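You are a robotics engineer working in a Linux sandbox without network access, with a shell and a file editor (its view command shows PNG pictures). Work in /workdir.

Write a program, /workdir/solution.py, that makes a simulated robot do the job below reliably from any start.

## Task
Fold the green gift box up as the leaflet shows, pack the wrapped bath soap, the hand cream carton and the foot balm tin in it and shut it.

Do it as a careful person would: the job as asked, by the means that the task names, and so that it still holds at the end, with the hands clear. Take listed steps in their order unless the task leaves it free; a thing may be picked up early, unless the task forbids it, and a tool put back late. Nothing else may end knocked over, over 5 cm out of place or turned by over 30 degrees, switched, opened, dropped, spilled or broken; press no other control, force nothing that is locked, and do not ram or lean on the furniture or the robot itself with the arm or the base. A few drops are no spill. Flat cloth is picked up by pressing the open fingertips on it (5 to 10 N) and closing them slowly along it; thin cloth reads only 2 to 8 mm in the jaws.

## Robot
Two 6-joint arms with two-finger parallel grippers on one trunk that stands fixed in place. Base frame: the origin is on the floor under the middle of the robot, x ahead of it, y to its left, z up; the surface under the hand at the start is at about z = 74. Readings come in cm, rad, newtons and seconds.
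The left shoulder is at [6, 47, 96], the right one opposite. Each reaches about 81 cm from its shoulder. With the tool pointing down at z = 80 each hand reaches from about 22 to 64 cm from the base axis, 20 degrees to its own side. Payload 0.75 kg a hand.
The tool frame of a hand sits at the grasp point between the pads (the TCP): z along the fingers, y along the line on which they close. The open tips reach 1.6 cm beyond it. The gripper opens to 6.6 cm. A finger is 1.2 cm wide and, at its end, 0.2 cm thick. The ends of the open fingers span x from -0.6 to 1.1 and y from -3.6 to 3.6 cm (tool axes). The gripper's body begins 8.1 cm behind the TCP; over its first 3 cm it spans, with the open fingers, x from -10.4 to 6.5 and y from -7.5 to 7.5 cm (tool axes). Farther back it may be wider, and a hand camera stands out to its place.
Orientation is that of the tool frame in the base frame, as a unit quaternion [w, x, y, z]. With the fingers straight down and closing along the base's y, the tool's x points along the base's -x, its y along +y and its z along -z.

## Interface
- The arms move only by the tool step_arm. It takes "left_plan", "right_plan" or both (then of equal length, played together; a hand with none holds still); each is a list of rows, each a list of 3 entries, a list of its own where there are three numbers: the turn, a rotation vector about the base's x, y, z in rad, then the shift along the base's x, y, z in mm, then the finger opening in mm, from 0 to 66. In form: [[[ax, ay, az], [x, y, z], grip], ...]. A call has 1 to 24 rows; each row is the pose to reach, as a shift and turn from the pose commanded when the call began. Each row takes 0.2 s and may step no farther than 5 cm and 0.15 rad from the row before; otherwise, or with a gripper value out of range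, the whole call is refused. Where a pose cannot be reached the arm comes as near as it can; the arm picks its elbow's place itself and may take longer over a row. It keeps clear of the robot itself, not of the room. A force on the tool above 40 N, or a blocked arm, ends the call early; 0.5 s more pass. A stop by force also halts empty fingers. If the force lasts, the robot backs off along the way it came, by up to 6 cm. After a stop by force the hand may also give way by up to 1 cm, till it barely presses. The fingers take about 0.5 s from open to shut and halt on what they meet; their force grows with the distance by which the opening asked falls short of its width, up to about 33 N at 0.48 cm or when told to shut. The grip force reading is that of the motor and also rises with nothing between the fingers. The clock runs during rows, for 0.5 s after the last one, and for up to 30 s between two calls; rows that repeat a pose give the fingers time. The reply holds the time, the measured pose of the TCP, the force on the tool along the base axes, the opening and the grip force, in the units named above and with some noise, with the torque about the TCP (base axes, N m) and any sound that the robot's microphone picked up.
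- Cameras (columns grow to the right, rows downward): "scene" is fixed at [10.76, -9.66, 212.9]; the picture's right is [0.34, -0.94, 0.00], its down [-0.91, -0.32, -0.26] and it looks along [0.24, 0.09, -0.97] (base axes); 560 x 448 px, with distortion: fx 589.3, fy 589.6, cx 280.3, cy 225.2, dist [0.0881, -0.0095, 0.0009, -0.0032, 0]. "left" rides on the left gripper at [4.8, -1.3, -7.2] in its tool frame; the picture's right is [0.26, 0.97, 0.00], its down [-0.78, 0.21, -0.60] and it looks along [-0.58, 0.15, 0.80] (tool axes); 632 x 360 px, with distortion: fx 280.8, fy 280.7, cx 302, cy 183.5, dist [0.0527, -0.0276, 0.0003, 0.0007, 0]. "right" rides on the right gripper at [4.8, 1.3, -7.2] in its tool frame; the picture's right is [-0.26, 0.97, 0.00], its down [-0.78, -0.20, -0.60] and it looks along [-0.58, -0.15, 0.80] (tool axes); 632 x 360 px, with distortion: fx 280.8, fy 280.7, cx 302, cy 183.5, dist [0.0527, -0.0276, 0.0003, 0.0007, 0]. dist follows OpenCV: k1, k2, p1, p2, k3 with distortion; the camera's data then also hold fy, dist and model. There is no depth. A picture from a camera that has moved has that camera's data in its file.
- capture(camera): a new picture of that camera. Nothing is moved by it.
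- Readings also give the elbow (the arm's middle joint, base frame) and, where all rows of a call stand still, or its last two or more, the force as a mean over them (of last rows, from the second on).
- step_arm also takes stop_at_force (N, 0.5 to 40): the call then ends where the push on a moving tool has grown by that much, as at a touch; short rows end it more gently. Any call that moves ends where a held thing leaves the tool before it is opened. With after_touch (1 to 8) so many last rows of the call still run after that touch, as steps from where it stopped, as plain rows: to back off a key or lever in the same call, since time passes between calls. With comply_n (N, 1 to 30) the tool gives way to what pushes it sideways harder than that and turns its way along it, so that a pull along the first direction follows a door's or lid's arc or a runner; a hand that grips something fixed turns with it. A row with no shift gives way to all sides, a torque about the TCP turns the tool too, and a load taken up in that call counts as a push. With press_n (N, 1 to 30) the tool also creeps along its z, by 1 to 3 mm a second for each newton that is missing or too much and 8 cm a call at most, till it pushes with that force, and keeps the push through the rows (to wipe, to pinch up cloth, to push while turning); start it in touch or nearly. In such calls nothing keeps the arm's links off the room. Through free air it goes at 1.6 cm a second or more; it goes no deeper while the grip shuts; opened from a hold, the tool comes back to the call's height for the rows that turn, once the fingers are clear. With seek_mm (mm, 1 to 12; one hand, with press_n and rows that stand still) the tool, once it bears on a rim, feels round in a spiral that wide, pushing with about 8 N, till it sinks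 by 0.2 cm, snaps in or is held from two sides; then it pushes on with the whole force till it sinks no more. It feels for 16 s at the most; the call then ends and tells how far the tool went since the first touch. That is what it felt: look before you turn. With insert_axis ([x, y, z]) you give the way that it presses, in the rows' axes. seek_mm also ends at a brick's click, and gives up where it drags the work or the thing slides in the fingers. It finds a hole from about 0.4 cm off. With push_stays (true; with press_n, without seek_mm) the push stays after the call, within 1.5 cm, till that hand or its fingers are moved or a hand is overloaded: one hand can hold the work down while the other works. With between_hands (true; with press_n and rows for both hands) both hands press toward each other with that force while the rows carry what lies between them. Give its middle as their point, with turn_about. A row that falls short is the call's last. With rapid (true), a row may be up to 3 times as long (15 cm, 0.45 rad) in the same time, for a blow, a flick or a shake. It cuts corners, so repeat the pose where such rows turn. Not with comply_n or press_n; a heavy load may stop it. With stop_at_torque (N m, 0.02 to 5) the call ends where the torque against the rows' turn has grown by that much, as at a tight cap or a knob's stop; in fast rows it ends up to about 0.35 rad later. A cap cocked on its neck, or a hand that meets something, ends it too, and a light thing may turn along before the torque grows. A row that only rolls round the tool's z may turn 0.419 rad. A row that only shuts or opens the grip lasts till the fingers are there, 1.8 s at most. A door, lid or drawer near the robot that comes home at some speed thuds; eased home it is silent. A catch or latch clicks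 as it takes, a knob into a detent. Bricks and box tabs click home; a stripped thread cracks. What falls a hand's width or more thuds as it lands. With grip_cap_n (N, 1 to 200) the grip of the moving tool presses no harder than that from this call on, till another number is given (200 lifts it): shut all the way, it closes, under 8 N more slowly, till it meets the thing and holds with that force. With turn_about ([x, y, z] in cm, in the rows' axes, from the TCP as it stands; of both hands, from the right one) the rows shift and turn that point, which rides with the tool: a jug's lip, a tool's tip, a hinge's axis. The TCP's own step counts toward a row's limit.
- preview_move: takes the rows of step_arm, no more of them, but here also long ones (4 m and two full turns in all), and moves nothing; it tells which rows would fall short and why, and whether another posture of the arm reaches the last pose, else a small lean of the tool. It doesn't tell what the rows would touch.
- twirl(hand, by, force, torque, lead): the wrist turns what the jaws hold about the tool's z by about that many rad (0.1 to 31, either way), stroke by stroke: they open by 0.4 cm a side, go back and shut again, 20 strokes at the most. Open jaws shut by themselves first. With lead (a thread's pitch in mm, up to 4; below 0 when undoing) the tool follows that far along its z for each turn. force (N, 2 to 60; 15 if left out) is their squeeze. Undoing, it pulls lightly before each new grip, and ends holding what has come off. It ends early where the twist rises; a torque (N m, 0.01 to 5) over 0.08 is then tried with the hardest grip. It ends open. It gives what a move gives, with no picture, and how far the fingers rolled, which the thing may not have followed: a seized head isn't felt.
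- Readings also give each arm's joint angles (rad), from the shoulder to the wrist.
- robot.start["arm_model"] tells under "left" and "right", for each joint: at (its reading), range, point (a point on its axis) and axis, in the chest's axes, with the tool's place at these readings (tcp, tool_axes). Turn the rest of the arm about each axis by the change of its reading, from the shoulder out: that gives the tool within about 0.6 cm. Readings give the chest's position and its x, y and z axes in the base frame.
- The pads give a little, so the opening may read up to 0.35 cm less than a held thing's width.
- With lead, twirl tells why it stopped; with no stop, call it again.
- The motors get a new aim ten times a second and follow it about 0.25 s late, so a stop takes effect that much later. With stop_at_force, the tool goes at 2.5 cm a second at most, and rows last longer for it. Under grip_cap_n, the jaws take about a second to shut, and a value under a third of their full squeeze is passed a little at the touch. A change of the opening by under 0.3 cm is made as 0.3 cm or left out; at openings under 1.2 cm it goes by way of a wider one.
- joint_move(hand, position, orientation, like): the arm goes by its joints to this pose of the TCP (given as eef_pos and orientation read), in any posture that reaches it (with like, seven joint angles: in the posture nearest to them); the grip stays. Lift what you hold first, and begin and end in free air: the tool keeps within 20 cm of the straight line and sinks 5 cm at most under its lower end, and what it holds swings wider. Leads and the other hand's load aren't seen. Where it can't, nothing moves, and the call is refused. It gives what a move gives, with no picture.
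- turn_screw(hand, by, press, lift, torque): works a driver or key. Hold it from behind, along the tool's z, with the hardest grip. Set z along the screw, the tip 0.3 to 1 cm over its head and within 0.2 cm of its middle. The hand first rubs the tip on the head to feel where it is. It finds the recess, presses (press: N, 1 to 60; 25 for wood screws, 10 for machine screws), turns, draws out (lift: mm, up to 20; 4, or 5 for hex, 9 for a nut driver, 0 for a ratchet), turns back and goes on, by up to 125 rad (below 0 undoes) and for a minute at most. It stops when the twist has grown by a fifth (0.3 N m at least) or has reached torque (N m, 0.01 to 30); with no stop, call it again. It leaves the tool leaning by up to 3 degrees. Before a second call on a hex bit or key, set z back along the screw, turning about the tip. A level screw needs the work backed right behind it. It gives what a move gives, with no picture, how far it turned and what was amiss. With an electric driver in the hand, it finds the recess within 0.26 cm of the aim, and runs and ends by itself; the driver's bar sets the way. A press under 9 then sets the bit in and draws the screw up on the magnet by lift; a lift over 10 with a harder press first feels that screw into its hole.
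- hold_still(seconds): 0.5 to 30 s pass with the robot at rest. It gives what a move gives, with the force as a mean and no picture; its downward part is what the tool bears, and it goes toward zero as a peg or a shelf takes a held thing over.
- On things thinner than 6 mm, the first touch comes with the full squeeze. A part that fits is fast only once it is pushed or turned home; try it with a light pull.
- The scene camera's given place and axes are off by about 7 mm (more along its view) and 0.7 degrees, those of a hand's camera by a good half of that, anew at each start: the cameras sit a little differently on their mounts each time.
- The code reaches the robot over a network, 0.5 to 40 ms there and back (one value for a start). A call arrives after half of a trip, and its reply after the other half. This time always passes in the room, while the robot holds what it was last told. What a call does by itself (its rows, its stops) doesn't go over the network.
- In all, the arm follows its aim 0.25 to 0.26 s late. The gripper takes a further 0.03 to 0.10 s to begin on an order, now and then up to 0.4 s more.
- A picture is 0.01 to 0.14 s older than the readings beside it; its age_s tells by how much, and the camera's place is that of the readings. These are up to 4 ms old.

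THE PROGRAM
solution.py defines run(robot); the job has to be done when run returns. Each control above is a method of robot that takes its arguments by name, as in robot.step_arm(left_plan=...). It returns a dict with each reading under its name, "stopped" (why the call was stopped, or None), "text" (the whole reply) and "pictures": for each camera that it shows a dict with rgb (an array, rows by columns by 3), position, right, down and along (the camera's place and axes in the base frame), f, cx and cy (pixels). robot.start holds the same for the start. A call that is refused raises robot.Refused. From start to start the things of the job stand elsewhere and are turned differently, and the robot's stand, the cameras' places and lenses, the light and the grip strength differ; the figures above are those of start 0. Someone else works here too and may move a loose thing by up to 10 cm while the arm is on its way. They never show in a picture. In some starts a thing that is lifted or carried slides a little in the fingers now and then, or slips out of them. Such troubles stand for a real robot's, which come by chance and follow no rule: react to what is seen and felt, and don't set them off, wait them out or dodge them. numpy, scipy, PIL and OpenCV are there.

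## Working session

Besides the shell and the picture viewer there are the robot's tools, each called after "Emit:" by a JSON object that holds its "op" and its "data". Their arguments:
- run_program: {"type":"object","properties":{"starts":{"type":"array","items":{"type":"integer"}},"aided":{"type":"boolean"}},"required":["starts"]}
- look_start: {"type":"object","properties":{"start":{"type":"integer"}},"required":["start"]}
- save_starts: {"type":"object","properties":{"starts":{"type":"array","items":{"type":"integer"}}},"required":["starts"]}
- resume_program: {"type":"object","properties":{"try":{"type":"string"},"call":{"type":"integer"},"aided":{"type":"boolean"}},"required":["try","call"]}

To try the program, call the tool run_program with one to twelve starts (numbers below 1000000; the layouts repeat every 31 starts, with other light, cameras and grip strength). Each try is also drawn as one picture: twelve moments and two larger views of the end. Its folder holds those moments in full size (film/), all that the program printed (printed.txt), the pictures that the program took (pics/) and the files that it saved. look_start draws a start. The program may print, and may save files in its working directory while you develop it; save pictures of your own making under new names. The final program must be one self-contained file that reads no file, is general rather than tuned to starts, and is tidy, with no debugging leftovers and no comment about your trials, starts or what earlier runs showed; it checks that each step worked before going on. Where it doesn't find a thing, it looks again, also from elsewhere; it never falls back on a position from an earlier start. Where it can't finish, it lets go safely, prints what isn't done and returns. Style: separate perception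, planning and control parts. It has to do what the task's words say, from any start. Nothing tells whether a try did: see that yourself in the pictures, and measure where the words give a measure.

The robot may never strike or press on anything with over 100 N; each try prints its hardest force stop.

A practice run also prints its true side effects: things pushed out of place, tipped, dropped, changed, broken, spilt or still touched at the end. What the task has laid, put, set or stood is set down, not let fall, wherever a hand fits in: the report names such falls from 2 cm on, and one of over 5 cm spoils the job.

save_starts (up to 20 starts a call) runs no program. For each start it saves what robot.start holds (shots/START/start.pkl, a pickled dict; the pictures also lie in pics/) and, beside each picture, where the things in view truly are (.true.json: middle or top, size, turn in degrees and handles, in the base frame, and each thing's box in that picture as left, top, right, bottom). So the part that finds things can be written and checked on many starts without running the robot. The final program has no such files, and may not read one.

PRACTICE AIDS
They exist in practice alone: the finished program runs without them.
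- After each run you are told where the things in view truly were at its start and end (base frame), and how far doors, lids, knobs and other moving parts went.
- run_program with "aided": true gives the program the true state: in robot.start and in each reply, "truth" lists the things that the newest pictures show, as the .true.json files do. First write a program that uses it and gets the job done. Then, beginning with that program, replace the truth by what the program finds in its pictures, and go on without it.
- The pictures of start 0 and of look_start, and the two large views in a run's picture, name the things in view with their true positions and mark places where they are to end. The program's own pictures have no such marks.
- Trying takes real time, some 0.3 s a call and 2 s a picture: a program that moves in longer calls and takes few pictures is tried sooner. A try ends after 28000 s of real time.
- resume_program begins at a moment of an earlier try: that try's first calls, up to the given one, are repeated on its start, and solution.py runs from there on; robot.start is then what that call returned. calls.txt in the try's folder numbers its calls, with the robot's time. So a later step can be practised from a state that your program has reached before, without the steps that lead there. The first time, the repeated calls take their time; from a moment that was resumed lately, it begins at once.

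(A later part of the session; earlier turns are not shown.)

```bash
cd /workdir && cat src/g_job.py
```

```text
# ---------------------------------------------------------------- the job

Crease = namedtuple('Crease', 'least aim peak limit')
CREASES = {'side': Crease(79.5, 85, 139, 140), 'wing': Crease(84, 89, 156, 168), 'flap': Crease(64, 73, 130, 150)}
EARS = ('right back ear', 'left back ear', 'right front ear', 'left front ear')
EAR_LEAST = (87, 87, 83, 83)
FRONT_HINGES = {'front wall': (0, 100), 'wall top': (0, 110), 'inner wall': (0, 115)}
LID_HINGES = {'back wall': (0, 100), 'lid': (-5, 100)}
LATCHED = {'front wall': 90, 'wall top': 86, 'inner wall': 94, 'left side': 89, 'right side': 89,
           'left front ear': 90, 'right front ear': 90}
SHUT = {'back wall': 89, 'lid': 92, 'lid flap': 87, 'left lid wing': 90, 'right lid wing': 90}
TABS = 2
WALL_TOP = (0, -8.35, 5.6)
FRONT_WORK = [(Front,), (Seat,), (Pin, 'left', (0, 3, CARD))]
RAISING_WORK = [(LidLift,), (LidPush,), (Pin, 'right', (0, 0, CARD))]
SHUTTING_WORK = [(LidPush,), (Tuck,)]


def ear_work(name):
    return [(Ear, name), (Pin, 'left', (0, 8, CARD)) if 'front' in name else (Pin, 'right', (0, -8, CARD))]


class Job(Worker):
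    """The steps of the job.  Each starts from what it finds, so it can be tried again."""

    def survey(self, pictures):
        """Find the leaflet, the table and the blank, roughly."""
        room = self.room
        for again in (False, True):
            room.leaflet = None
            views = [self.view(camera, None if again else pictures[camera]) for camera in ('scene', *HANDS)]
            room.leaflet = find_leaflet(views) or Leaflet(300, 0, 0)
            for view in views:
                view.hide(room.leaflet)
            found = search_box(views, Box(40, 10), range(-180, 180, 5))
            room.box, wrong = track_box(views[:1], found, {}, 2)
            room.table = Tabletop(views[0])
            if wrong < 0.1:
                return
            self.park(*HANDS)
        raise Trouble('the flat box is nowhere to be seen')

    def calibrate(self):
        """Measure the arms' and cameras' errors against the flat blank, and note where all things are."""
        room, shots = self.room, []
        self.look(drift=2)
        for hand in HANDS:
            self.park(OTHER[hand])
            for way in lookouts(room, hand, self.box.at(0, 2 - 6 * MIRROR[hand])):
                self.travel(hand, way, hold=2)
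                picture = self.hands.capture(hand)
                shots.append((hand, self.hands[hand].q, picture))
        self.park('right')
        if self.look(drift=2) > 1.2:
            raise Setback('the box has been moved')
        picture = self.hands.capture('scene')
        room.box, room.offsets = self.eyes.calibrate(shots, self.view('scene', picture), self.box, room.leaflet)
        for hand in HANDS:
            self.hands[hand].correct(room.offsets[hand], np.zeros(6))
        views = [self.eyes.scene_view(picture)]
        views += [self.eyes.hand_view(hand, picture, q + room.offsets[hand], 66) for hand, q, picture in shots]
        room.leaflet, room.table = find_leaflet(views[:1] + views[1::3]) or room.leaflet, Tabletop(views[0])
        for view in views:
            view.hide(room.leaflet)
        self.seek_goods(self.spot_goods(views[:1] + views[:0:-1], GOOD_SIZES))

    def bend(self, name, later):
        """Work a panel's crease till the panel stays up by itself."""
        crease, plan, angles = CREASES[name.split()[-1]], None, []
        peak, hinges = crease.peak, {name: (-3, 125), **{ear: (-27, 7) for ear in EARS if PANELS[ear].parent == name}}
        for _ in range(12):
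            if self.box.angles[name] >= crease.least:
                return
            if plan is None or self.room.rate(plan) < 0.3:
                self.make_ready([[(Bend, name)], *later])
                plan = self.choose(Bend.options(self.box, name))
                self.park(OTHER[plan.hand])
                plan = self.approach(plan, lambda plan: plan.keys[0], hinges)
            angles.append(self.box.angles[name])
            reached = self.bend_once(plan, peak, (-2.5, -2, -3.2)[(len(angles) - 1) % 3])
            self.look(plan.hand, hinges=hinges, drift=1.5)
            plan = plan.again(self.box)
            if reached >= peak:
                peak = min(peak + 1.3 * max(crease.aim - self.box.angles[name], 0), crease.limit)
        raise Trouble(f'the {name} does not stay up')

    def bend_once(self, plan, peak, level):
        """One stroke on a crease, towards `peak` if the panel stands high enough; returns the angle aimed at."""
        hands, hand, arm = self.hands, plan.hand, self.hands[plan.hand]
        rest, width, tilt = max(self.box.angles[plan.name], 0), plan.width, plan.TILT
        first = level if rest < 10 else -1.
        edge = width * cos(rest) + CARD / 2 * sin(rest)
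        spot = plan.crease - min(6.1 - edge, 0.8 * width) * plan.out
        hands.go(hand, plan.way(spot + 6 * UP, first, 66), hold=0)
        tip = hands.touch(hand, plan.way(spot, first, 66), grip_cap_n=15)
        if abs(tip[2] - spot[2]) > 0.9:
            raise Setback(f'the finger did not come down beside the {plan.name}')
        gap = 10 * ((plan.crease - tip) @ plan.out + edge)
        hands.go(hand, plan.way(tip, first, 66, -22 * UP),
                 *[plan.way(tip, first, g, opening=max(g, gap)) for g in (*np.arange(62, gap - 8, -4.), gap - 9)],
                 hold=3, force_rate=8)

        tip, back = arm.at(fingertip(-plan.sign, arm.gap)), arm.gap / 10 + 0.08 - edge
        height, ways = width * sin(rest), []
        for angle in np.linspace(first, tilt, 14)[1:]:
            slope = np.degrees(np.arcsin(np.clip((height + back * sin(angle)) / width, -1, sin(max(62, rest)))))
            gap = 10 * (back * cos(angle) + width * cos(slope) + CARD / 2 * sin(slope))
            ways.append(plan.way(tip, angle, gap - np.interp(slope, [25, 45, 62], [12, 8, 0]), opening=gap))
        aimed = tilt + slope
        if slope > 52:
            aimed = min(peak, tilt + 90 + 30 * (back > 0.62 * width))
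            reach = back * cos(tilt) + width * cos(aimed - tilt)
            if aimed > tilt + 90:
                reach = back * sin(180 - aimed) / sin(180 - aimed + tilt)
            last = 10 * (reach + CARD / 2)
            ways += [plan.way(tip, tilt, g) for g in (*np.arange(gap - 3.5, last + 3, -3.5), last)]
        hands.go(hand, *ways, hold=8, grip_cap_n=15 if rest < 46 else 25)

        gaps, tip = np.linspace(min(arm.gap + 4, 65), 66, 8), arm.at(fingertip(-plan.sign, arm.gap))
        hands.go(hand, *[plan.way(tip, angle, g, -12 * UP)
                         for g, angle in zip(gaps, np.interp(range(8), [0, 3, 7], [tilt, tilt - 8, 5]))],
                 Way(force=ZERO), plan.way(tip + UP, 5, 66), plan.way(tip + 8 * UP, 0, 66), force_rate=7)
        return aimed

    def fold_ear(self, name, later, least):
        hinges, peak = {name: (-30, 125)}, Ear.PEAK
        for _ in range(4):
            if self.box.angles[name] >= least:
                return
            self.make_ready([ear_work(name), *later])
            plan = self.choose(Ear.options(self.box, name))
            self.unpin(plan.hand)
            flat = self.box.angles['front wall' if 'back' in name else 'back wall'] < 15
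            self.pin(plan, [(0, -y * plan.corner[1], CARD) for y in (11.5, 4, 1)] if flat else [WALL_TOP])
            plan = self.approach(plan.again(self.box),
                                 lambda plan: plan.way(self.box.angles[name], 30).shifted(6 * UP), hinges)
            rest = self.box.angles[name]
            side = PANELS[name].parent
            splay = (self.box.on(side, PANELS[name].crease + 2 * PANELS[side].outward)
                     - self.box.folded({side: 90}).on(side, PANELS[name].crease + 2 * PANELS[side].outward))
            self.pinch(plan.hand, plan.way(rest, 30).shifted(splay * FLAT))
            self.hands.go(plan.hand, *[plan.way(angle, 0) for angle in (*np.arange(rest, peak, 6.3), peak)], hold=10)
            self.hands.go(plan.hand, *[plan.way(angle, 0) for angle in np.linspace(peak, 90, 12)],
                          Way(gap=30), plan.way(90, 50).shifted(6 * UP))
            self.look(plan.hand, hinges={**hinges, side: (self.box.angles[side], self.box.angles[side] + 1)})
            peak = Ear.PEAK + 5
        raise Trouble(f'the {name} does not stay in')

    def fold_front(self, later):
        if self.hands.clicks < TABS:
            self.latch_front(self.bring_front_over(later))
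        self.room.box, self.loose = self.box.folded(LATCHED), {}
        self.look('right')

    def bring_front_over(self, later):
        """Leaves the right hand pinching the front wall and the inner wall; returns its plan."""
        self.make_ready([FRONT_WORK, *later])
        plan = self.choose(Front.options(self.box))
        self.unpin('right')
        self.pin(plan, [(0, y, CARD) for y in (2, 3.5, 5, 11.5)])
        for _ in range(5):
            plan = self.approach(plan.again(self.box), lambda plan: plan.keys[0], FRONT_HINGES)
            if sum(self.box.angles[name] for name in FRONT_HINGES) > 42:
                self.roll_front(plan)
                return plan
            self.crease_front(plan)
        raise Trouble('the front wall does not come up')

    def crease_front(self, plan):
        """Lift the inner wall by its edge, take it, and bend the three creases by it."""
        hands, arm = self.hands, self.hands['right']
        hands.go('right', plan.way(-22, 4, 20, 66), hold=0)
        low = hands.touch('right', plan.way(-20.6, 0, 20, 66))[2] - TABLE
        hands.go('right', plan.way(-19.55, low, 20, 66, (8, 2)), speed=0.4, force_rate=2)
        ways = []
        for angle in (*np.arange(2, 26, 2.5), *range(27, 59, 3)):
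            y, z = -14.3 - 5.3 * cos(angle), 5.3 * sin(angle)
            ways.append(plan.way(y, z + low, 20, 66, 9 * unit([-8.65 - y, 0.7 * z])))
        hands.go('right', *ways, hold=5)
        hands.go('right', Way(force=ZERO), plan.way(-21, 3 + low, 20, 66), plan.way(-21.5, 1.5 + low, 42, 45),
                 plan.way(-20.5, 0.2 + low, 42, 45))
        hands.settle('right')
        hands.go('right', plan.way(-18.6, 0.25 + low, 42, 45), plan.way(-17.1, 3 + low, 42, 45, (2, -4)), speed=0.6)
        hands.go('right', *[plan.way(-17.1, 3.2 + low, 42, gap, opening=gap + 2) for gap in (36, 27, 18, 9, 0)],
                 hold=3, grip_cap_n=200)

        def holding(wall, bent, *push):
            spot = self.box.to_local(self.box.folded({'front wall': wall, 'wall top': bent / 2, 'inner wall': bent / 2})
                                     .on('inner wall', (0, -18.23, 0)))
            return plan.way(spot[1], spot[2] + low, np.clip(90 - wall - bent, -20, 42), 0, push)

        if arm.gap > 1.2:
            keys = [(15, 30, 2, -3), (8, 60, 6, 2), (3, 90, 8, 3), (0, 100, 10, 3)]
            hands.go('right', *[holding(*key) for key in between(keys, 7)], hold=10)
            keys = [(0, 88, 0, 0), (25, 75, 2, -5), (55, 58, 4, -5), (55, 58, 4, -5), (25, 75, 0, 0)]
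            hands.go('right', *[holding(*key) for key in between(keys, 7)])
        hands.go('right', Way(gap=40, force=ZERO), Way(arm.goal.p - 4 * arm.goal.R[:, 2]), plan.keys[0])

    def roll_front(self, plan):
        """Push the front wall up with one finger while the other brings the inner wall down, and pinch both."""
        hands, arm = self.hands, self.hands['right']
        hands.go('right', plan.rolling(-21.5, 7, 48, 20), plan.rolling(-20.5, 2.6, 56, 20),
                 plan.rolling(-18.5, 2.1, 56, 20), *[plan.rolling(-18.5, 2.1, 56, gap) for gap in (29, 38, 48)])
        hands.settle('right')
        keys = [(-18.5, 2.1, 56, 48, 0, 0), (-14.8, 2.5, 56, 52, 2, 0), (-11.6, 3.1, 56, 56, 3, 1),
                (-9.9, 3.3, 41, 52, 3, 4), (-9.1, 3.4, 32, 59, 2, 3), (-9, 3.3, 9, 47, 2, 6),
                (-9, 3.2, -10, 30, 2, 4), (-8.9, 2.9, 0, 12, 2, 0)]
        hands.go('right', *[plan.rolling(*key[:4], key[4:]) for key in between(keys, 6)], grip_cap_n=200)
        for tilt in (-12, 0):
            hands.go('right', plan.rolling(-8.85 + arm.gap / 20, 2.6, tilt, 0, (2, 0)), hold=3)
        if not 5 < arm.gap < 13 or arm.at(TIPS)[2] > TABLE + 3.6:
            raise Setback('the inner wall did not come down')

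    def latch_front(self, plan):
        """Press on the wall top and stroke the pinched walls downward till the tabs click."""
        hands = self.hands
        self.room.box = self.box.folded(LATCHED)
        self.unpin('left')
        seat = self.choose(Seat.options(self.box))
        hands.go('right', Way(force=-UP))
        high = hands['right'].goal
        for shift in (0, -0.4, 0.3):
            if hands.clicks >= TABS:
                break
            hands.go('right', Way(gap=0), hold=3, grip_cap_n=200)
            seat = self.approach(seat, lambda plan: plan.keys[0])
            tip = hands.touch('left', seat.way.shifted(shift * plan.back))
            hands.go('left', Way(tip, force=-25 * UP, point=seat.way.point), hold=2)
            for _ in range(2):
                if hands.clicks < TABS:
                    hands.go('right', Way(gap=0), hold=3, grip_cap_n=15)
                    hands.go('right', Way(high.p - UP, force=-20 * UP), speed=0.3, force_rate=4, hold=2)
                    hands.go('right', Way(gap=16, force=ZERO), force_rate=10, hold=3)
                    hands.go('right', high._replace(gap=16))
            hands.lift_off('left', 3 * UP)
            hands.go('left', seat.keys[0], hold=0)
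        hands.go('right', Way(gap=60, force=ZERO), hold=2, grip_cap_n=200)
        hands.lift_off('right', 9 * UP)
        if hands.clicks < TABS:
            raise Setback('the tabs did not click')

    def raise_lid(self, later):
        """Crease the back wall, so that it stands up with the lid."""
        hands, hinges = self.hands, {'back wall': (0, 95), 'lid': (0, 60)}
        for ear in EARS[:2]:
            self.fold_ear(ear, later, 85.5)
        for _ in range(3):
            self.make_ready([RAISING_WORK, *later])
            lift = self.choose(LidLift.options(self.box))
            self.unpin('left')
            self.pin(lift, [(0, 1, CARD), (0, -1, CARD), (0, -3, CARD)])
            lift = self.approach(lift.again(self.box), lambda plan: plan.way(plan.rest, 30).shifted(7 * UP), hinges)
            self.pinch('left', lift.way(lift.rest, 30), 11)
            hands.go('left', *[lift.way(angle, 0, 7) for angle in np.linspace(lift.rest, lift.TOP, 14)], hold=10)
            hands.go('left', *[lift.way(angle, 0, pull) for angle, pull in np.linspace((lift.TOP, 7), (30, 0), 8)],
                     Way(gap=35))
            hands.go('left', Way(hands['left'].goal.p - 6 * hands['left'].goal.R[:, 2]), grip_cap_n=200)
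            self.room.box = self.box.folded({'back wall': 30, 'lid': 3})
            self.approach(self.choose(LidPush.options(self.box)), lambda plan: plan.keys[0], hinges)
            if self.box.on('lid', (0, 30.28, 0))[2] > TABLE + 7:
                return self.unpin('right')
        raise Setback('the lid does not stay up')

    def pack(self, name):
        def targets():
            return [Good(name, *self.box.at(*PACKING[name])[:2], self.box.pose[2] + by) for by in (90, 270)]

        self.park('left')
        self.move_good(name, targets, into_box=True)
        self.packed.add(name)

    def repack(self):
        """Pack again what is seen outside the box."""
        self.park(*HANDS)
        self.look(drift=2)
        missing = self.spot_goods([self.view('scene')], PACKING)
        for name in PACKING:
            if name not in missing and np.abs(self.box.to_local(self.room.goods[name].origin)).max() > 9:
                self.packed.discard(name)
                self.pack(name)

    def shut(self):
        self.make_ready([SHUTTING_WORK])
        tuck = self.approach(self.choose(Tuck.options(self.box)), lambda plan: plan.keys[0], LID_HINGES)
        if self.box.angles['back wall'] + self.box.angles['lid'] < 160:
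            self.tuck_flap(tuck, self.swing_lid(tuck))
        self.press_lid(tuck.again(self.box))
        self.room.box = self.box.folded(SHUT)
        self.park('left')
        self.travel('right', lookouts(self.room, 'right', self.box.at(0, -4))[1])
        self.look('right', hinges={'lid': (30, 94)})
        if self.box.angles['lid'] < 84:
            raise Setback('the lid has sprung open')
        self.park('right')

    def swing_lid(self, tuck):
        """While the right hand steadies the box, get the left one under the lid and bring it half way over."""
        hands = self.hands
        tip = hands.touch('right', tuck.way(-8.4, 5.6))
        hands.go('right', Way(tip, force=-15 * UP, point=TIPS))
        push = self.approach(self.choose(LidPush.options(self.box)), lambda plan: plan.keys[0], LID_HINGES)
        wall, lid = self.box.angles['back wall'], self.box.angles['lid']
        if self.box.on('lid', (0, 30.28, 0))[2] < TABLE + 5:
            raise Setback('the lid lies too low')
        keys = [(wall, lid, 13, 2.6, 55), (50, max(lid, 10), 12, 0.2, 57), (70, max(lid, 12), 8, 0.2, 57),
                (85, max(lid, 15), 5, 0.2, 57), (92, max(lid, 20), 4.3, 0.2, 52), (92, max(lid, 50), 4.3, 0.2, 45)]
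        if wall + lid > 75:
            keys[:5] = [(wall, lid, 1, 2.5, 55), (92, lid, 1, 0.2, 55)]
        start = push.way(*keys[0])
        hands.go('left', start.shifted(6.5 * push.back + 3.5 * UP), start, speed=2)
        hands.go('left', *[push.way(*key) for key in between(keys, 7)])
        hands.go('left', *[push.straddle(angle, 0, 3 * i) for i, angle in enumerate((50, 52, 54, 55))], hold=2)
        hands.go('right', Way(force=ZERO), tuck.way(-13, 7.5))
        self.room.box = self.box.folded({'back wall': 90, 'lid': 57})
        self.look('right', hinges={'lid': (35, 80), 'lid flap': (45, 100)})
        return push.again(self.box)

    def tuck_flap(self, tuck, push):
        """Bend the flap in with the right hand and draw it down, while the left one backs the box."""
        hands, tuck = self.hands, tuck.again(self.box)
        lid, flap = self.box.angles['lid'], self.box.angles['lid flap']
        hands.go('right', tuck.on_flap(lid, flap, 2.5), tuck.on_flap(lid, flap, 0.6))
        hands.settle('right')
        keys = between([(lid, 55, flap, 0, 9), (lid + 4, 58, 108, 8, 6), (76, 72, 106, 8, 5)], 12)
        hands.follow({'right': [tuck.on_flap(lid, flap, push=force) for lid, _, flap, force, _ in keys],
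                      'left': [push.straddle(lid, 0.8 * force, down) for _, lid, _, force, down in keys]}, hold=3)
        if self.box.to_local(hands['right'].at(TIPS))[1] < -7.9:
            raise Setback('the flap did not bend in')
        hands.follow({'right': [Way(force=ZERO), tuck.way(-11.5, 7.5)],
                      'left': [push.straddle(76, 0, 9), push.straddle(80, 0, 10)]}, speed=1, force_rate=3)

    def press_lid(self, tuck):
        """Press the lid down near its front edge, and feel that it goes all the way."""
        hands = self.hands
        hands.go('right', tuck.way(-11, 12), tuck.way(-5.5, 11.5))
        hands.go('right', tuck.way(-5.5, 5.7), tuck.way(-5.5, 5.7)._replace(force=-8 * UP), speed=0.8, hold=2)
        height = hands['right'].at(TIPS)[2] - TABLE
        if not self.parked('left'):
            hands.lift_off('left', 9 * UP, 66)
        hands.lift_off('right', 9 * UP)
        if height > 6.4:
            raise Setback('the lid does not go down')

    def steps(self, pictures):
        """What is to be done, in words and as calls."""
        def side_order():
            sides = ['left side', 'right side']
            return sorted(sides, key=lambda side: -self.room.rate_work([(Bend, side)], self.box.pose[None])[0])

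        lid_parts = ('right lid wing', 'left lid wing', 'lid flap')
        works = ([ear_work(name) for name in EARS] + [FRONT_WORK] + [[(Bend, name)] for name in lid_parts]
                 + [RAISING_WORK, SHUTTING_WORK])
        yield 'find the box', lambda: self.survey(pictures)
        yield 'measure the box and the goods', self.calibrate
        yield 'raise the first side', lambda: self.bend(side_order()[0], [[(Bend, side_order()[1])]])
        yield 'raise the second side', lambda: [self.bend(side, works) for side in side_order()]
        for i, name in enumerate(EARS):
            yield f'fold the {name} in', lambda name=name, i=i: self.fold_ear(name, works[i + 1:], EAR_LEAST[i])
        yield 'roll the front wall over the ears', lambda: self.fold_front(works[5:])
        for i, name in enumerate(lid_parts):
            yield f'fold the {name}', lambda name=name, i=i: self.bend(name, works[6 + i:])
        yield 'raise the back wall and the lid', lambda: self.raise_lid(works[9:])
        for name in PACKING:
            yield f'pack the {name}', lambda name=name: self.pack(name)
        yield 'see that the goods are in the box', self.repack
        yield 'shut the lid', self.shut

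    def persist(self, step):
        """Do a step, drawing back and looking anew after each setback."""
        self.loose = {}
        for tries in range(6):
            try:
                if tries:
                    self.recover()
                if tries and self.room.goods:
                    self.look(hinges=self.loose, drift=2)
                return step()
            except Setback as setback:
                if tries == 5:
                    raise
                print(f'Trying again: {setback}.')
                self.cramped = isinstance(setback, Cramped)


def between(keys, count):
    """`count` steps from each row of numbers to the next."""
    return np.vstack([np.linspace(a, b, count + 1)[1:] for a, b in zip(keys, keys[1:])])


def run(robot):
    job = Job(robot)
    steps = list(job.steps(robot.start['pictures']))
    for i, (_, step) in enumerate(steps):
        try:
            job.persist(step)
        except Trouble as trouble:
            print(f'Stopped: {trouble}. Not done: ' + '; '.join(words for words, _ in steps[i:]) + '.')
            try:
                job.recover()
            except Trouble as further:
                print(f'The hands could not be drawn back: {further}.')
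            return
    print('The box is folded, packed and shut.')
```

```bash
cd /workdir && cat src/f_skills.py src/e_control.py
```

```text
# ---------------------------------------------------------------- skills

class Worker:
    """Looking, getting about, and moving the box and the goods."""

    def __init__(self, robot):
        self.hands, self.eyes, self.room = Hands(robot), Eyes(robot.start['pictures']), Room()
        self.held, self.cramped, self.loose, self.packed = None, False, {}, set()

    @property
    def box(self):
        return self.room.box

    def view(self, camera, picture=None):
        picture = picture or self.hands.capture(camera)
        if camera == 'scene':
            view = self.eyes.scene_view(picture)
        else:
            arm = self.hands[camera]
            arm.correct(arm.offsets, np.zeros(6))
            view = self.eyes.hand_view(camera, picture, arm.q + arm.offsets, arm.gap)
        if self.room.leaflet:
            view.hide(self.room.leaflet)
        return view

    def look(self, *hands, hinges=None, drift=0.8):
        """Find the box and some of its hinges anew; returns how far it was from where it was thought."""
        views, before = [self.view(camera) for camera in ('scene', *hands)], self.box
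        self.loose.update(hinges or {})
        box, wrong = track_box(views, before, hinges or {}, drift)
        if wrong > 0.05:
            found = search_box(views[:1], box, before.pose[2] + np.arange(-45, 46, 5))
            start = found if track_box(views, found, hinges or {}, 2)[1] < wrong else before
            box, wrong = track_box(views, start, hinges or {}, 2 if start is found else drift)
        if wrong > 0.25:
            raise Setback('the box does not look as it should')
        self.room.box = box
        for hand, view in zip(hands, views[1:]):
            self.hands[hand].trim_by(view.error)
        return norm(box.at(0, 10) - before.at(0, 10)) + 0.15 * abs(box.pose[2] - before.pose[2])

    def spot_goods(self, views, names):
        """Note where these goods are seen; returns the names of those that are not."""
        def allowed(point):
            return self.room.table.inside(point) > -6 and self.room.leaflet.distance(point) > 0

        missing = []
        for name in names:
            good = next(filter(None, (find_good(view, name, allowed) for view in views)), None)
            if good:
                self.room.goods[name] = good
            else:
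                missing.append(name)
        return missing

    def seek_goods(self, names):
        """Look for goods with the scene camera, and if need be from several places with the hands."""
        missing = self.spot_goods([self.view('scene')], names)
        for hand, x, y in (('right', 38, -28), ('right', 26, -24), ('right', 52, -24), ('right', 40, -6),
                           ('right', 36, -44), ('left', 36, 6), ('left', 36, 26)):
            if not missing:
                return
            self.travel(hand, lookouts(self.room, hand, np.array([x, y, TABLE]))[0])
            missing = self.spot_goods([self.view(hand), self.view('scene')], missing)
        if missing:
            raise Trouble(f'the {missing[0]} is nowhere to be seen')

    def travel(self, hand, way, load=None, hold=1):
        """Go through free air to a waypoint, sending the other hand off if it is in the way."""
        other = self.hands[OTHER[hand]]
        route, spare = self.room.route(hand, self.hands[hand].goal, way, other.balls(), load)
        if spare < -0.5 and not other.goal.force.any() and way is not PARKING[hand] and not self.parked(other.hand):
            self.park(other.hand)
            route, spare = self.room.route(hand, self.hands[hand].goal, way, other.balls(), load)
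        if spare < -2.5:
            raise Setback(f'the {hand} hand has no clear way')
        self.hands.go(hand, *route, speed=4.5, turn_rate=0.135, by_joints=True, hold=hold)
        self.hands.take_bearings(hand)

    def parked(self, hand):
        return norm(self.hands[hand].goal.p - PARKING[hand].p) < 4

    def unpin(self, hand):
        if self.hands[hand].goal.force.any():
            self.hands.lift_off(hand, 9 * UP)

    def park(self, *hands):
        for hand in hands:
            self.unpin(hand)
            if not self.parked(hand):
                self.travel(hand, PARKING[hand])

    def choose(self, plans, beside=None):
        plan = self.room.best(plans, beside)
        if plan is None:
            raise Cramped('no hand can get at the box there')
        return plan

    def approach(self, plan, hover, hinges=None):
        """Go to `hover(plan)` and look, till the box is where the plan has it; returns the plan as it then is."""
        for _ in range(3):
            self.travel(plan.hand, hover(plan))
            moved = self.look(plan.hand, hinges=hinges)
            plan = plan.again(self.box)
            if moved < 2:
                return plan
            if self.room.rate(plan) < 0:
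                break
        raise Setback('the box has been moved')

    def pin(self, plan, spots):
        """Have the other hand hold the box down, clear of a plan's hand."""
        hand = OTHER[plan.hand]
        arm = self.hands[hand]
        if arm.goal.force.any() and apart(plan.balls(), arm.balls()).min() > 3:
            return
        self.unpin(hand)
        pins = [pin for spot in spots for pin in Pin.options(self.box, hand, spot)]
        pin = self.choose([pin for pin in pins if self.room.rate(pin) > 0 and pin.spares_box()], plan)
        pin = self.approach(pin, lambda pin: pin.keys[0])
        tip = self.hands.touch(hand, pin.way)
        if abs(tip[2] - pin.way.p[2]) > 0.8:
            raise Setback('the finger did not come down on the box')
        self.hands.go(hand, Way(tip, force=-22 * UP, point=TIPS))

    def make_ready(self, works):
        """Bring the box to where the first of the works can be done, and the goods out of its way."""
        room = self.room
        for _ in range(6):
            ease = room.rate_work(works[0], self.box.pose[None])[0]
            if ease > room.ENOUGH and not self.cramped:
                break
            targets = room.stations(works, max(self.box.angles['left side'], self.box.angles['right side']) > 70)
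            if self.cramped:
                self.cramped, targets = False, [t for t in targets if norm(t - self.box.pose) > 4]
            elif targets and ease > max(0, room.rate_work(works[0], targets[0][None])[0] - 0.5):
                break
            if not targets:
                break
            self.park(*HANDS)
            self.move_box(*room.first_haul(targets))
        plans = [self.choose(kind.options(self.box, *given)) for kind, *given in works[0]]
        self.clear_goods([plan.balls() for plan in plans])

    def move_box(self, plan, poses):
        hand, sweep = plan.hand, [self.box.moved(pose) for pose in poses[::2]]
        self.clear_goods([(box.cloud()[None, ::2], 1.) for box in sweep] + [plan.again(box).balls() for box in sweep])
        plan = self.approach(plan, lambda plan: plan.keys[0])
        poses = np.linspace(self.box.pose, poses[-1], 7)
        if isinstance(plan, Drag):
            tip = self.hands.touch(hand, plan.way)
            shift = np.r_[poses[-1, :2] - poses[0, :2], 0]
            self.hands.go(hand, Way(tip, force=-10 * UP, point=TIPS),
                          Way(tip + shift, force=4 * unit(shift) - 10 * UP, point=TIPS), speed=1.2)
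            self.hands.lift_off(hand, 8 * UP)
        else:
            self.pinch(hand, plan.way)
            ways = [plan.again(self.box.moved(pose)).way._replace(gap=0) for pose in poses]
            self.hands.go(hand, *[way.shifted(0.3 * UP) for way in ways], ways[-1], speed=1.5, turn_rate=0.06)
            self.hands.go(hand, Way(gap=30), ways[-1].shifted(8 * UP)._replace(gap=30))
        self.room.box = self.box.moved(poses[-1])
        self.look(hand, drift=2)

    def pinch(self, hand, way, force=200):
        """Come down over an edge of card and shut the fingers on it."""
        self.hands.go(hand, way.shifted(-3.5 * way.R[:, 2]), way, speed=2)
        self.hands.settle(hand)
        self.hands.go(hand, Way(gap=0), hold=2 if force > 30 else 5, grip_cap_n=force)
        if not 1.2 < self.hands[hand].gap < 6:
            raise Setback('the fingers did not take the card')

    def clear_goods(self, keep_off):
        """Put aside the goods that lie too near some sets of balls."""
        names = [name for name in GOOD_SIZES if name not in self.packed]
        if names:
            self.spot_goods([self.view('scene')], names)
        for name in names:
            if name not in self.room.goods:
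                self.seek_goods([name])
            good = self.room.goods[name]
            if min(clear_of(balls, good.cloud()).min() for balls in keep_off) < 2:
                self.park('left')
                places = self.room.waiting_places(good, keep_off)
                self.move_good(name, lambda: places)

    def move_good(self, name, targets, into_box=False):
        """Bring a good to one of `targets()` and see that it is there."""
        for _ in range(6):
            plan = self.take(name, targets, CARD * into_box)
            if plan and self.put(plan, targets if into_box else None):
                return
        raise Trouble(f'the {name} could not be moved')

    def take(self, name, targets, level):
        """Pick a good up; returns the plan for the rest, or None if that is to be tried again."""
        if name not in self.room.goods:
            self.seek_goods([name])
        good = self.room.goods[name]
        plan = self.room.transfer(good, targets(), level)
        if plan is None:
            places = self.room.waiting_places(good, [])
            if level and self.room.transfer(good, places, 0):
                self.move_good(name, lambda: places)
            else:
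                self.pull_nearer(good)
            return None
        hand, arm = plan.hand, self.hands[plan.hand]
        self.travel(hand, plan.lookout)
        del self.room.goods[name]
        if self.spot_goods([self.view(hand)], [name]):
            return None
        seen = plan.again(self.room.goods[name], plan.target)
        if norm(seen.good.origin - good.origin) > 2.5 or abs(seen.good.pose[2] - plan.good.pose[2]) > 15:
            return None
        plan = seen
        self.hands.go(hand, plan.pick.shifted(3 * UP))
        self.hands.settle(hand)
        self.hands.go(hand, plan.pick, speed=1)
        if arm.at(TIPS)[2] < plan.pick.p[2] + 0.8:
            self.hands.go(hand, Way(gap=10 * good.width - 14), hold=5, grip_cap_n=15)
        if not self.grips(hand):
            self.hands.go(hand, plan.pick, plan.lookout)
            return None
        self.held = plan
        del self.room.goods[name]
        self.hands.go(hand, plan.pick.shifted(8.5 * UP)._replace(gap=None), hold=0)
        return plan

    def grips(self, hand):
        arm = self.hands[hand]
        return arm.squeeze > 4 and arm.gap > arm.goal.gap + 2

    def put(self, plan, targets):
        """Set the held good down; returns whether it is then seen in its place."""
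        hand, name = plan.hand, plan.good.name
        gap = self.hands[hand].goal.gap
        if self.grips(hand):
            self.travel(hand, plan.place.shifted(8.5 * UP)._replace(gap=gap), plan.load)
        if targets and self.grips(hand):
            self.look(hand)
            plan = plan.again(plan.good, targets()[0])
            self.hands.go(hand, plan.place.shifted(7 * UP)._replace(gap=gap), plan.place.shifted(3 * UP)._replace(gap=gap))
        if not self.grips(hand):
            self.held = None
            self.hands.go(hand, Way(self.hands[hand].goal.p + 3 * UP, gap=plan.place.gap))
            return False
        self.hands.settle(hand)
        self.set_down(hand, plan.place)
        self.hands.go(hand, plan.place.shifted(7 * UP),
                      plan.place.shifted(9 * UP + 2.5 * plan.place.R[:, 0] * FLAT)._replace(gap=66))
        if self.spot_goods([self.view(hand), self.view('scene')], [name]):
            return False
        return norm(self.room.goods[name].origin - plan.target.origin) < (1.5 if targets else 3)

    def set_down(self, hand, way):
        shut = way._replace(gap=None)
        self.hands.go(hand, shut.shifted(1.2 * UP), speed=1.5, hold=0)
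        self.hands.go(hand, shut, shut._replace(force=-4 * UP), speed=0.5)
        self.hands.go(hand, Way(self.hands[hand].pose()[0], gap=way.gap, force=ZERO), hold=2)
        self.held = None

    def pull_nearer(self, good):
        """Slide a good that no hand can take, with the shut fingers on its top."""
        hand, start, end = self.room.pull(good)
        self.travel(hand, start.shifted(8 * UP))
        self.spot_goods([self.view(hand)], [good.name])
        moved = self.room.goods.pop(good.name).origin - good.origin
        if norm(moved) < 2.5:
            tip, shift = self.hands.touch(hand, start.shifted(moved)), end.p - start.p
            self.hands.go(hand, Way(tip + shift, force=3 * unit(shift) - 6 * UP, point=TIPS), speed=1)
            self.hands.lift_off(hand, 8 * UP)
        self.park(hand)

    def recover(self):
        """After a setback: put down what is held, let go and draw both hands back."""
        if self.held:
            hand, arm = self.held.hand, self.hands[self.held.hand]
            if self.grips(hand):
                self.travel(hand, self.held.pick.shifted(8.5 * UP)._replace(gap=arm.goal.gap), self.held.load)
                self.set_down(hand, self.held.pick)
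            self.held = None
        for hand in HANDS:
            arm = self.hands[hand]
            if not self.parked(hand):
                self.hands.go(hand, Way(arm.pose()[0], gap=min(arm.gap + 20, 66), force=ZERO), grip_cap_n=200)
                back = arm.goal.shifted(3 * UP - 5 * arm.goal.R[:, 2])
                if self.room.ease(hand, back.p, back.R, back.gap) > -1:
                    self.hands.go(hand, back, speed=2, hold=0)
        self.park(*HANDS)


# ---------------------------------------------------------------- control

FRICTION = np.radians([0.2, 0.72, 0.35, 0.05, 0.1, 0.15])
STIFFNESS = np.array([90, 286, 215, 60, 90, 15.])


class Arm:
    """One arm: its readings, its known errors and what it was last told.

    `goal` is where the tool is meant to be and how hard it pushes there.  `command` is the
    pose that the robot is asked for to that end, with sag, friction and push allowed for.
    """

    def __init__(self, hand, reading):
        self.hand = hand
        self.offsets, self.trim, self.lag, self.heading = np.zeros((4, 6))
        self.read(reading)
        self.goal = Way(*self.pose(), 66, ZERO)
        position, axes = camera_pose(reading['pictures'][hand])
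        self.from_camera = (self.goal.p - position) @ axes, axes.T @ self.goal.R
        self.command = forward(hand, self.q + SAG)

    def read(self, reading):
        R = Rotation.from_quat(np.roll(reading[f'{self.hand}_orientation'], -1)).as_matrix()
        self.q = inverse(self.hand, np.array(reading[f'{self.hand}_eef_pos']), R)
        self.gap, self.squeeze = 10 * reading[f'{self.hand}_finger_gap'], reading[f'{self.hand}_grasp_force']

    def read_picture(self, picture):
        position, axes = camera_pose(picture)
        self.q = inverse(self.hand, position + axes @ self.from_camera[0], axes @ self.from_camera[1])

    def pose(self):
        return forward(self.hand, self.q + self.offsets + self.trim)

    def at(self, point):
        p, R = self.pose()
        return p + R @ point

    def balls(self):
        return arm_balls(self.hand, *self.pose(), self.gap)

    def correct(self, offsets, trim):
        """Take on new errors without moving."""
        q = inverse(self.hand, self.goal.p, self.goal.R) + offsets + trim - self.offsets - self.trim
        self.goal = Way(*forward(self.hand, q), self.goal.gap, self.goal.force)
        self.offsets, self.trim = offsets, trim

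    def trim_by(self, error):
        """Allow for a small shift and turn of the tool that its camera has shown."""
        J, scale = jacobian(self.hand, self.q) / doubt(0.05, 0.1)[:, None], np.radians(1.5)
        trim = np.linalg.solve(J.T @ J + np.eye(6) / scale ** 2, J.T @ (error / doubt(0.05, 0.1)))
        self.correct(self.offsets, self.trim + trim)

    def wound(self, way):
        """The joint angles for a waypoint, and how far the push winds the soft joints up."""
        q = inverse(self.hand, way.p, way.R)
        if not way.force.any():
            return q, np.zeros(6)
        return q, way.force @ jacobian(self.hand, q, TIPS)[:3] / 100 / STIFFNESS

    def commands(self, rows):
        before, poses = sum(self.wound(self.goal)), []
        for row in rows:
            q, wind = self.wound(row)
            if norm(forward(self.hand, q)[0] - row.p) > 0.5 or np.abs(q + wind - before).max() > 1:
                raise Setback(f'the {self.hand} hand cannot reach {row.p.round(1)}')
            moving = np.clip(self.heading + (q + wind - before) / 0.002, -1, 1)
            self.heading = np.where(np.abs(wind) > 0.7 * FRICTION, np.sign(wind), moving)
            before = q + wind
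            poses.append(forward(self.hand, before - self.offsets - self.trim + SAG + self.lag
                                 + FRICTION * self.heading))
        return poses


class Hands:
    """Drives both arms along waypoints."""

    def __init__(self, robot):
        self.robot, self.clicks = robot, 0
        self.arms = {hand: Arm(hand, robot.start) for hand in HANDS}

    def __getitem__(self, hand):
        return self.arms[hand]

    def call(self, tool, **arguments):
        try:
            reply = getattr(self.robot, tool)(**arguments)
        except self.robot.Refused as refusal:
            raise Setback(f'{tool} was refused: {refusal}') from refusal
        for arm in self.arms.values():
            arm.read(reply)
        self.clicks += ' '.join(re.findall('heard:.*', reply['text'])).count('click')
        return reply

    def capture(self, camera):
        picture = self.robot.capture(camera=camera)['pictures'][camera]
        if camera in HANDS:
            self[camera].read_picture(picture)
        return picture

    def wait(self, seconds):
        self.call('hold_still', seconds=seconds)

    def follow(self, plans, speed=3., turn_rate=0.12, force_rate=5., hold=1, by_joints=False, **options):
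        """Play a list of waypoints for each hand in `plans`, at so many cm, rad and N a row."""
        rows, last = {hand: [] for hand in plans}, {hand: self[hand].goal for hand in plans}
        for ways in zip(*plans.values()):
            legs = {hand: Leg(hand, last[hand], way, by_joints) for hand, way in zip(plans, ways)}
            count = max(leg.rows(speed, turn_rate, force_rate) for leg in legs.values())
            for hand, leg in legs.items():
                rows[hand] += [leg.at((i + 1) / count) for i in range(count)]
                last[hand] = rows[hand][-1]
        queue = {}
        for hand in plans:
            rows[hand] += [last[hand]] * hold
            if by_joints:
                self[hand].lag = np.zeros(6)
            queue[hand] = list(zip(rows[hand], self[hand].commands(rows[hand])))
        self.play(queue, options)

    def play(self, queue, options):
        """Send rows until all are done.  A card that slips from the fingers only interrupts them."""
        slips = 0
        while any(queue.values()):
            self.shorten_steps(queue)
            plans = {f'{hand}_plan': [[to_rotvec(R @ self[hand].command[1].T).tolist(),
                                       (10 * (p - self[hand].command[0])).tolist(),
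                                       float(np.clip(row.gap, 0, 66))] for row, (p, R) in rows[:24]]
                     for hand, rows in queue.items()}
            reply = self.call('step_arm', **plans, **options)
            stopped = reply['stopped'] or 'out of reach' in reply['text']
            slipped = stopped and 'held thing left' in reply['text'] and slips < 6
            in_row = re.search(r'in row (\d+)', reply['text'])
            done = int(in_row.group(1)) - 1 if stopped and in_row else 24
            for hand, rows in queue.items():
                if done:
                    self[hand].goal, self[hand].command = rows[:done][-1]
                del rows[:done]
            if stopped:
                slips, left = slips + 1, max(map(len, queue.values()))
                for hand in HANDS if reply['stopped'] else list(queue):
                    arm = self[hand]
                    if not slipped:
                        arm.goal, arm.lag = Way(*arm.pose(), arm.goal.gap, ZERO), np.zeros(6)
                    elif hand not in queue and arm.goal.force.any():
                        queue[hand] = [(arm.goal, arm.command)] * left
                    arm.command = forward(hand, arm.q + SAG)
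                if not slipped:
                    raise Setback(f'a move was stopped: {reply["stopped"] or "out of reach"}')

    def shorten_steps(self, queue):
        """Halve steps that are longer than a row may be."""
        i = 0
        while i < max(map(len, queue.values())):
            steps = {hand: (rows[i - 1][1] if i else self[hand].command, rows[i][1]) for hand, rows in queue.items()}
            if all(norm(b[0] - a[0]) < 4.9 and norm(to_rotvec(b[1] @ a[1].T)) < 0.147 for a, b in steps.values()):
                i += 1
                continue
            for hand, (a, b) in steps.items():
                halfway = ((a[0] + b[0]) / 2, from_rotvec(to_rotvec(b[1] @ a[1].T) / 2) @ a[1])
                queue[hand].insert(i, (queue[hand][i][0], halfway))

    def go(self, hand, *ways, **options):
        self.follow({hand: ways}, **options)

    def take_bearings(self, hand):
        """In free air, see that the arm is about at its goal; if not, reckon its command anew."""
        arm = self[hand]
        if norm(arm.pose()[0] - arm.goal.p) > 1.2:
            arm.command = forward(hand, arm.q + SAG + arm.lag + FRICTION * arm.heading)
            self.go(hand, Way())

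    def settle(self, hand):
        """In free air, take out what the arm falls short of its goal."""
        arm = self[hand]
        for _ in range(3):
            if norm(arm.pose()[0] - arm.goal.p) < 0.12:
                return
            short = inverse(hand, arm.goal.p, arm.goal.R) - arm.offsets - arm.trim - arm.q
            arm.lag = np.clip(arm.lag + short, -0.03, 0.03)
            arm.heading = np.where(np.abs(short) > 0.0015, np.sign(short), arm.heading)
            self.go(hand, Way())

    def touch(self, hand, way, **options):
        """Come down lightly on what is expected at a waypoint; returns where it was met."""
        self.go(hand, way.shifted(1.2 * UP), **options)
        self.settle(hand)
        self.go(hand, way, way._replace(force=-6 * UP), speed=0.6)
        return self[hand].at(way.point)

    def lift_off(self, hand, by, gap=None):
        """Stop pushing and draw back."""
        self.go(hand, Way(gap=gap, force=ZERO), Way(self[hand].pose()[0] + by), force_rate=8, hold=0)
```

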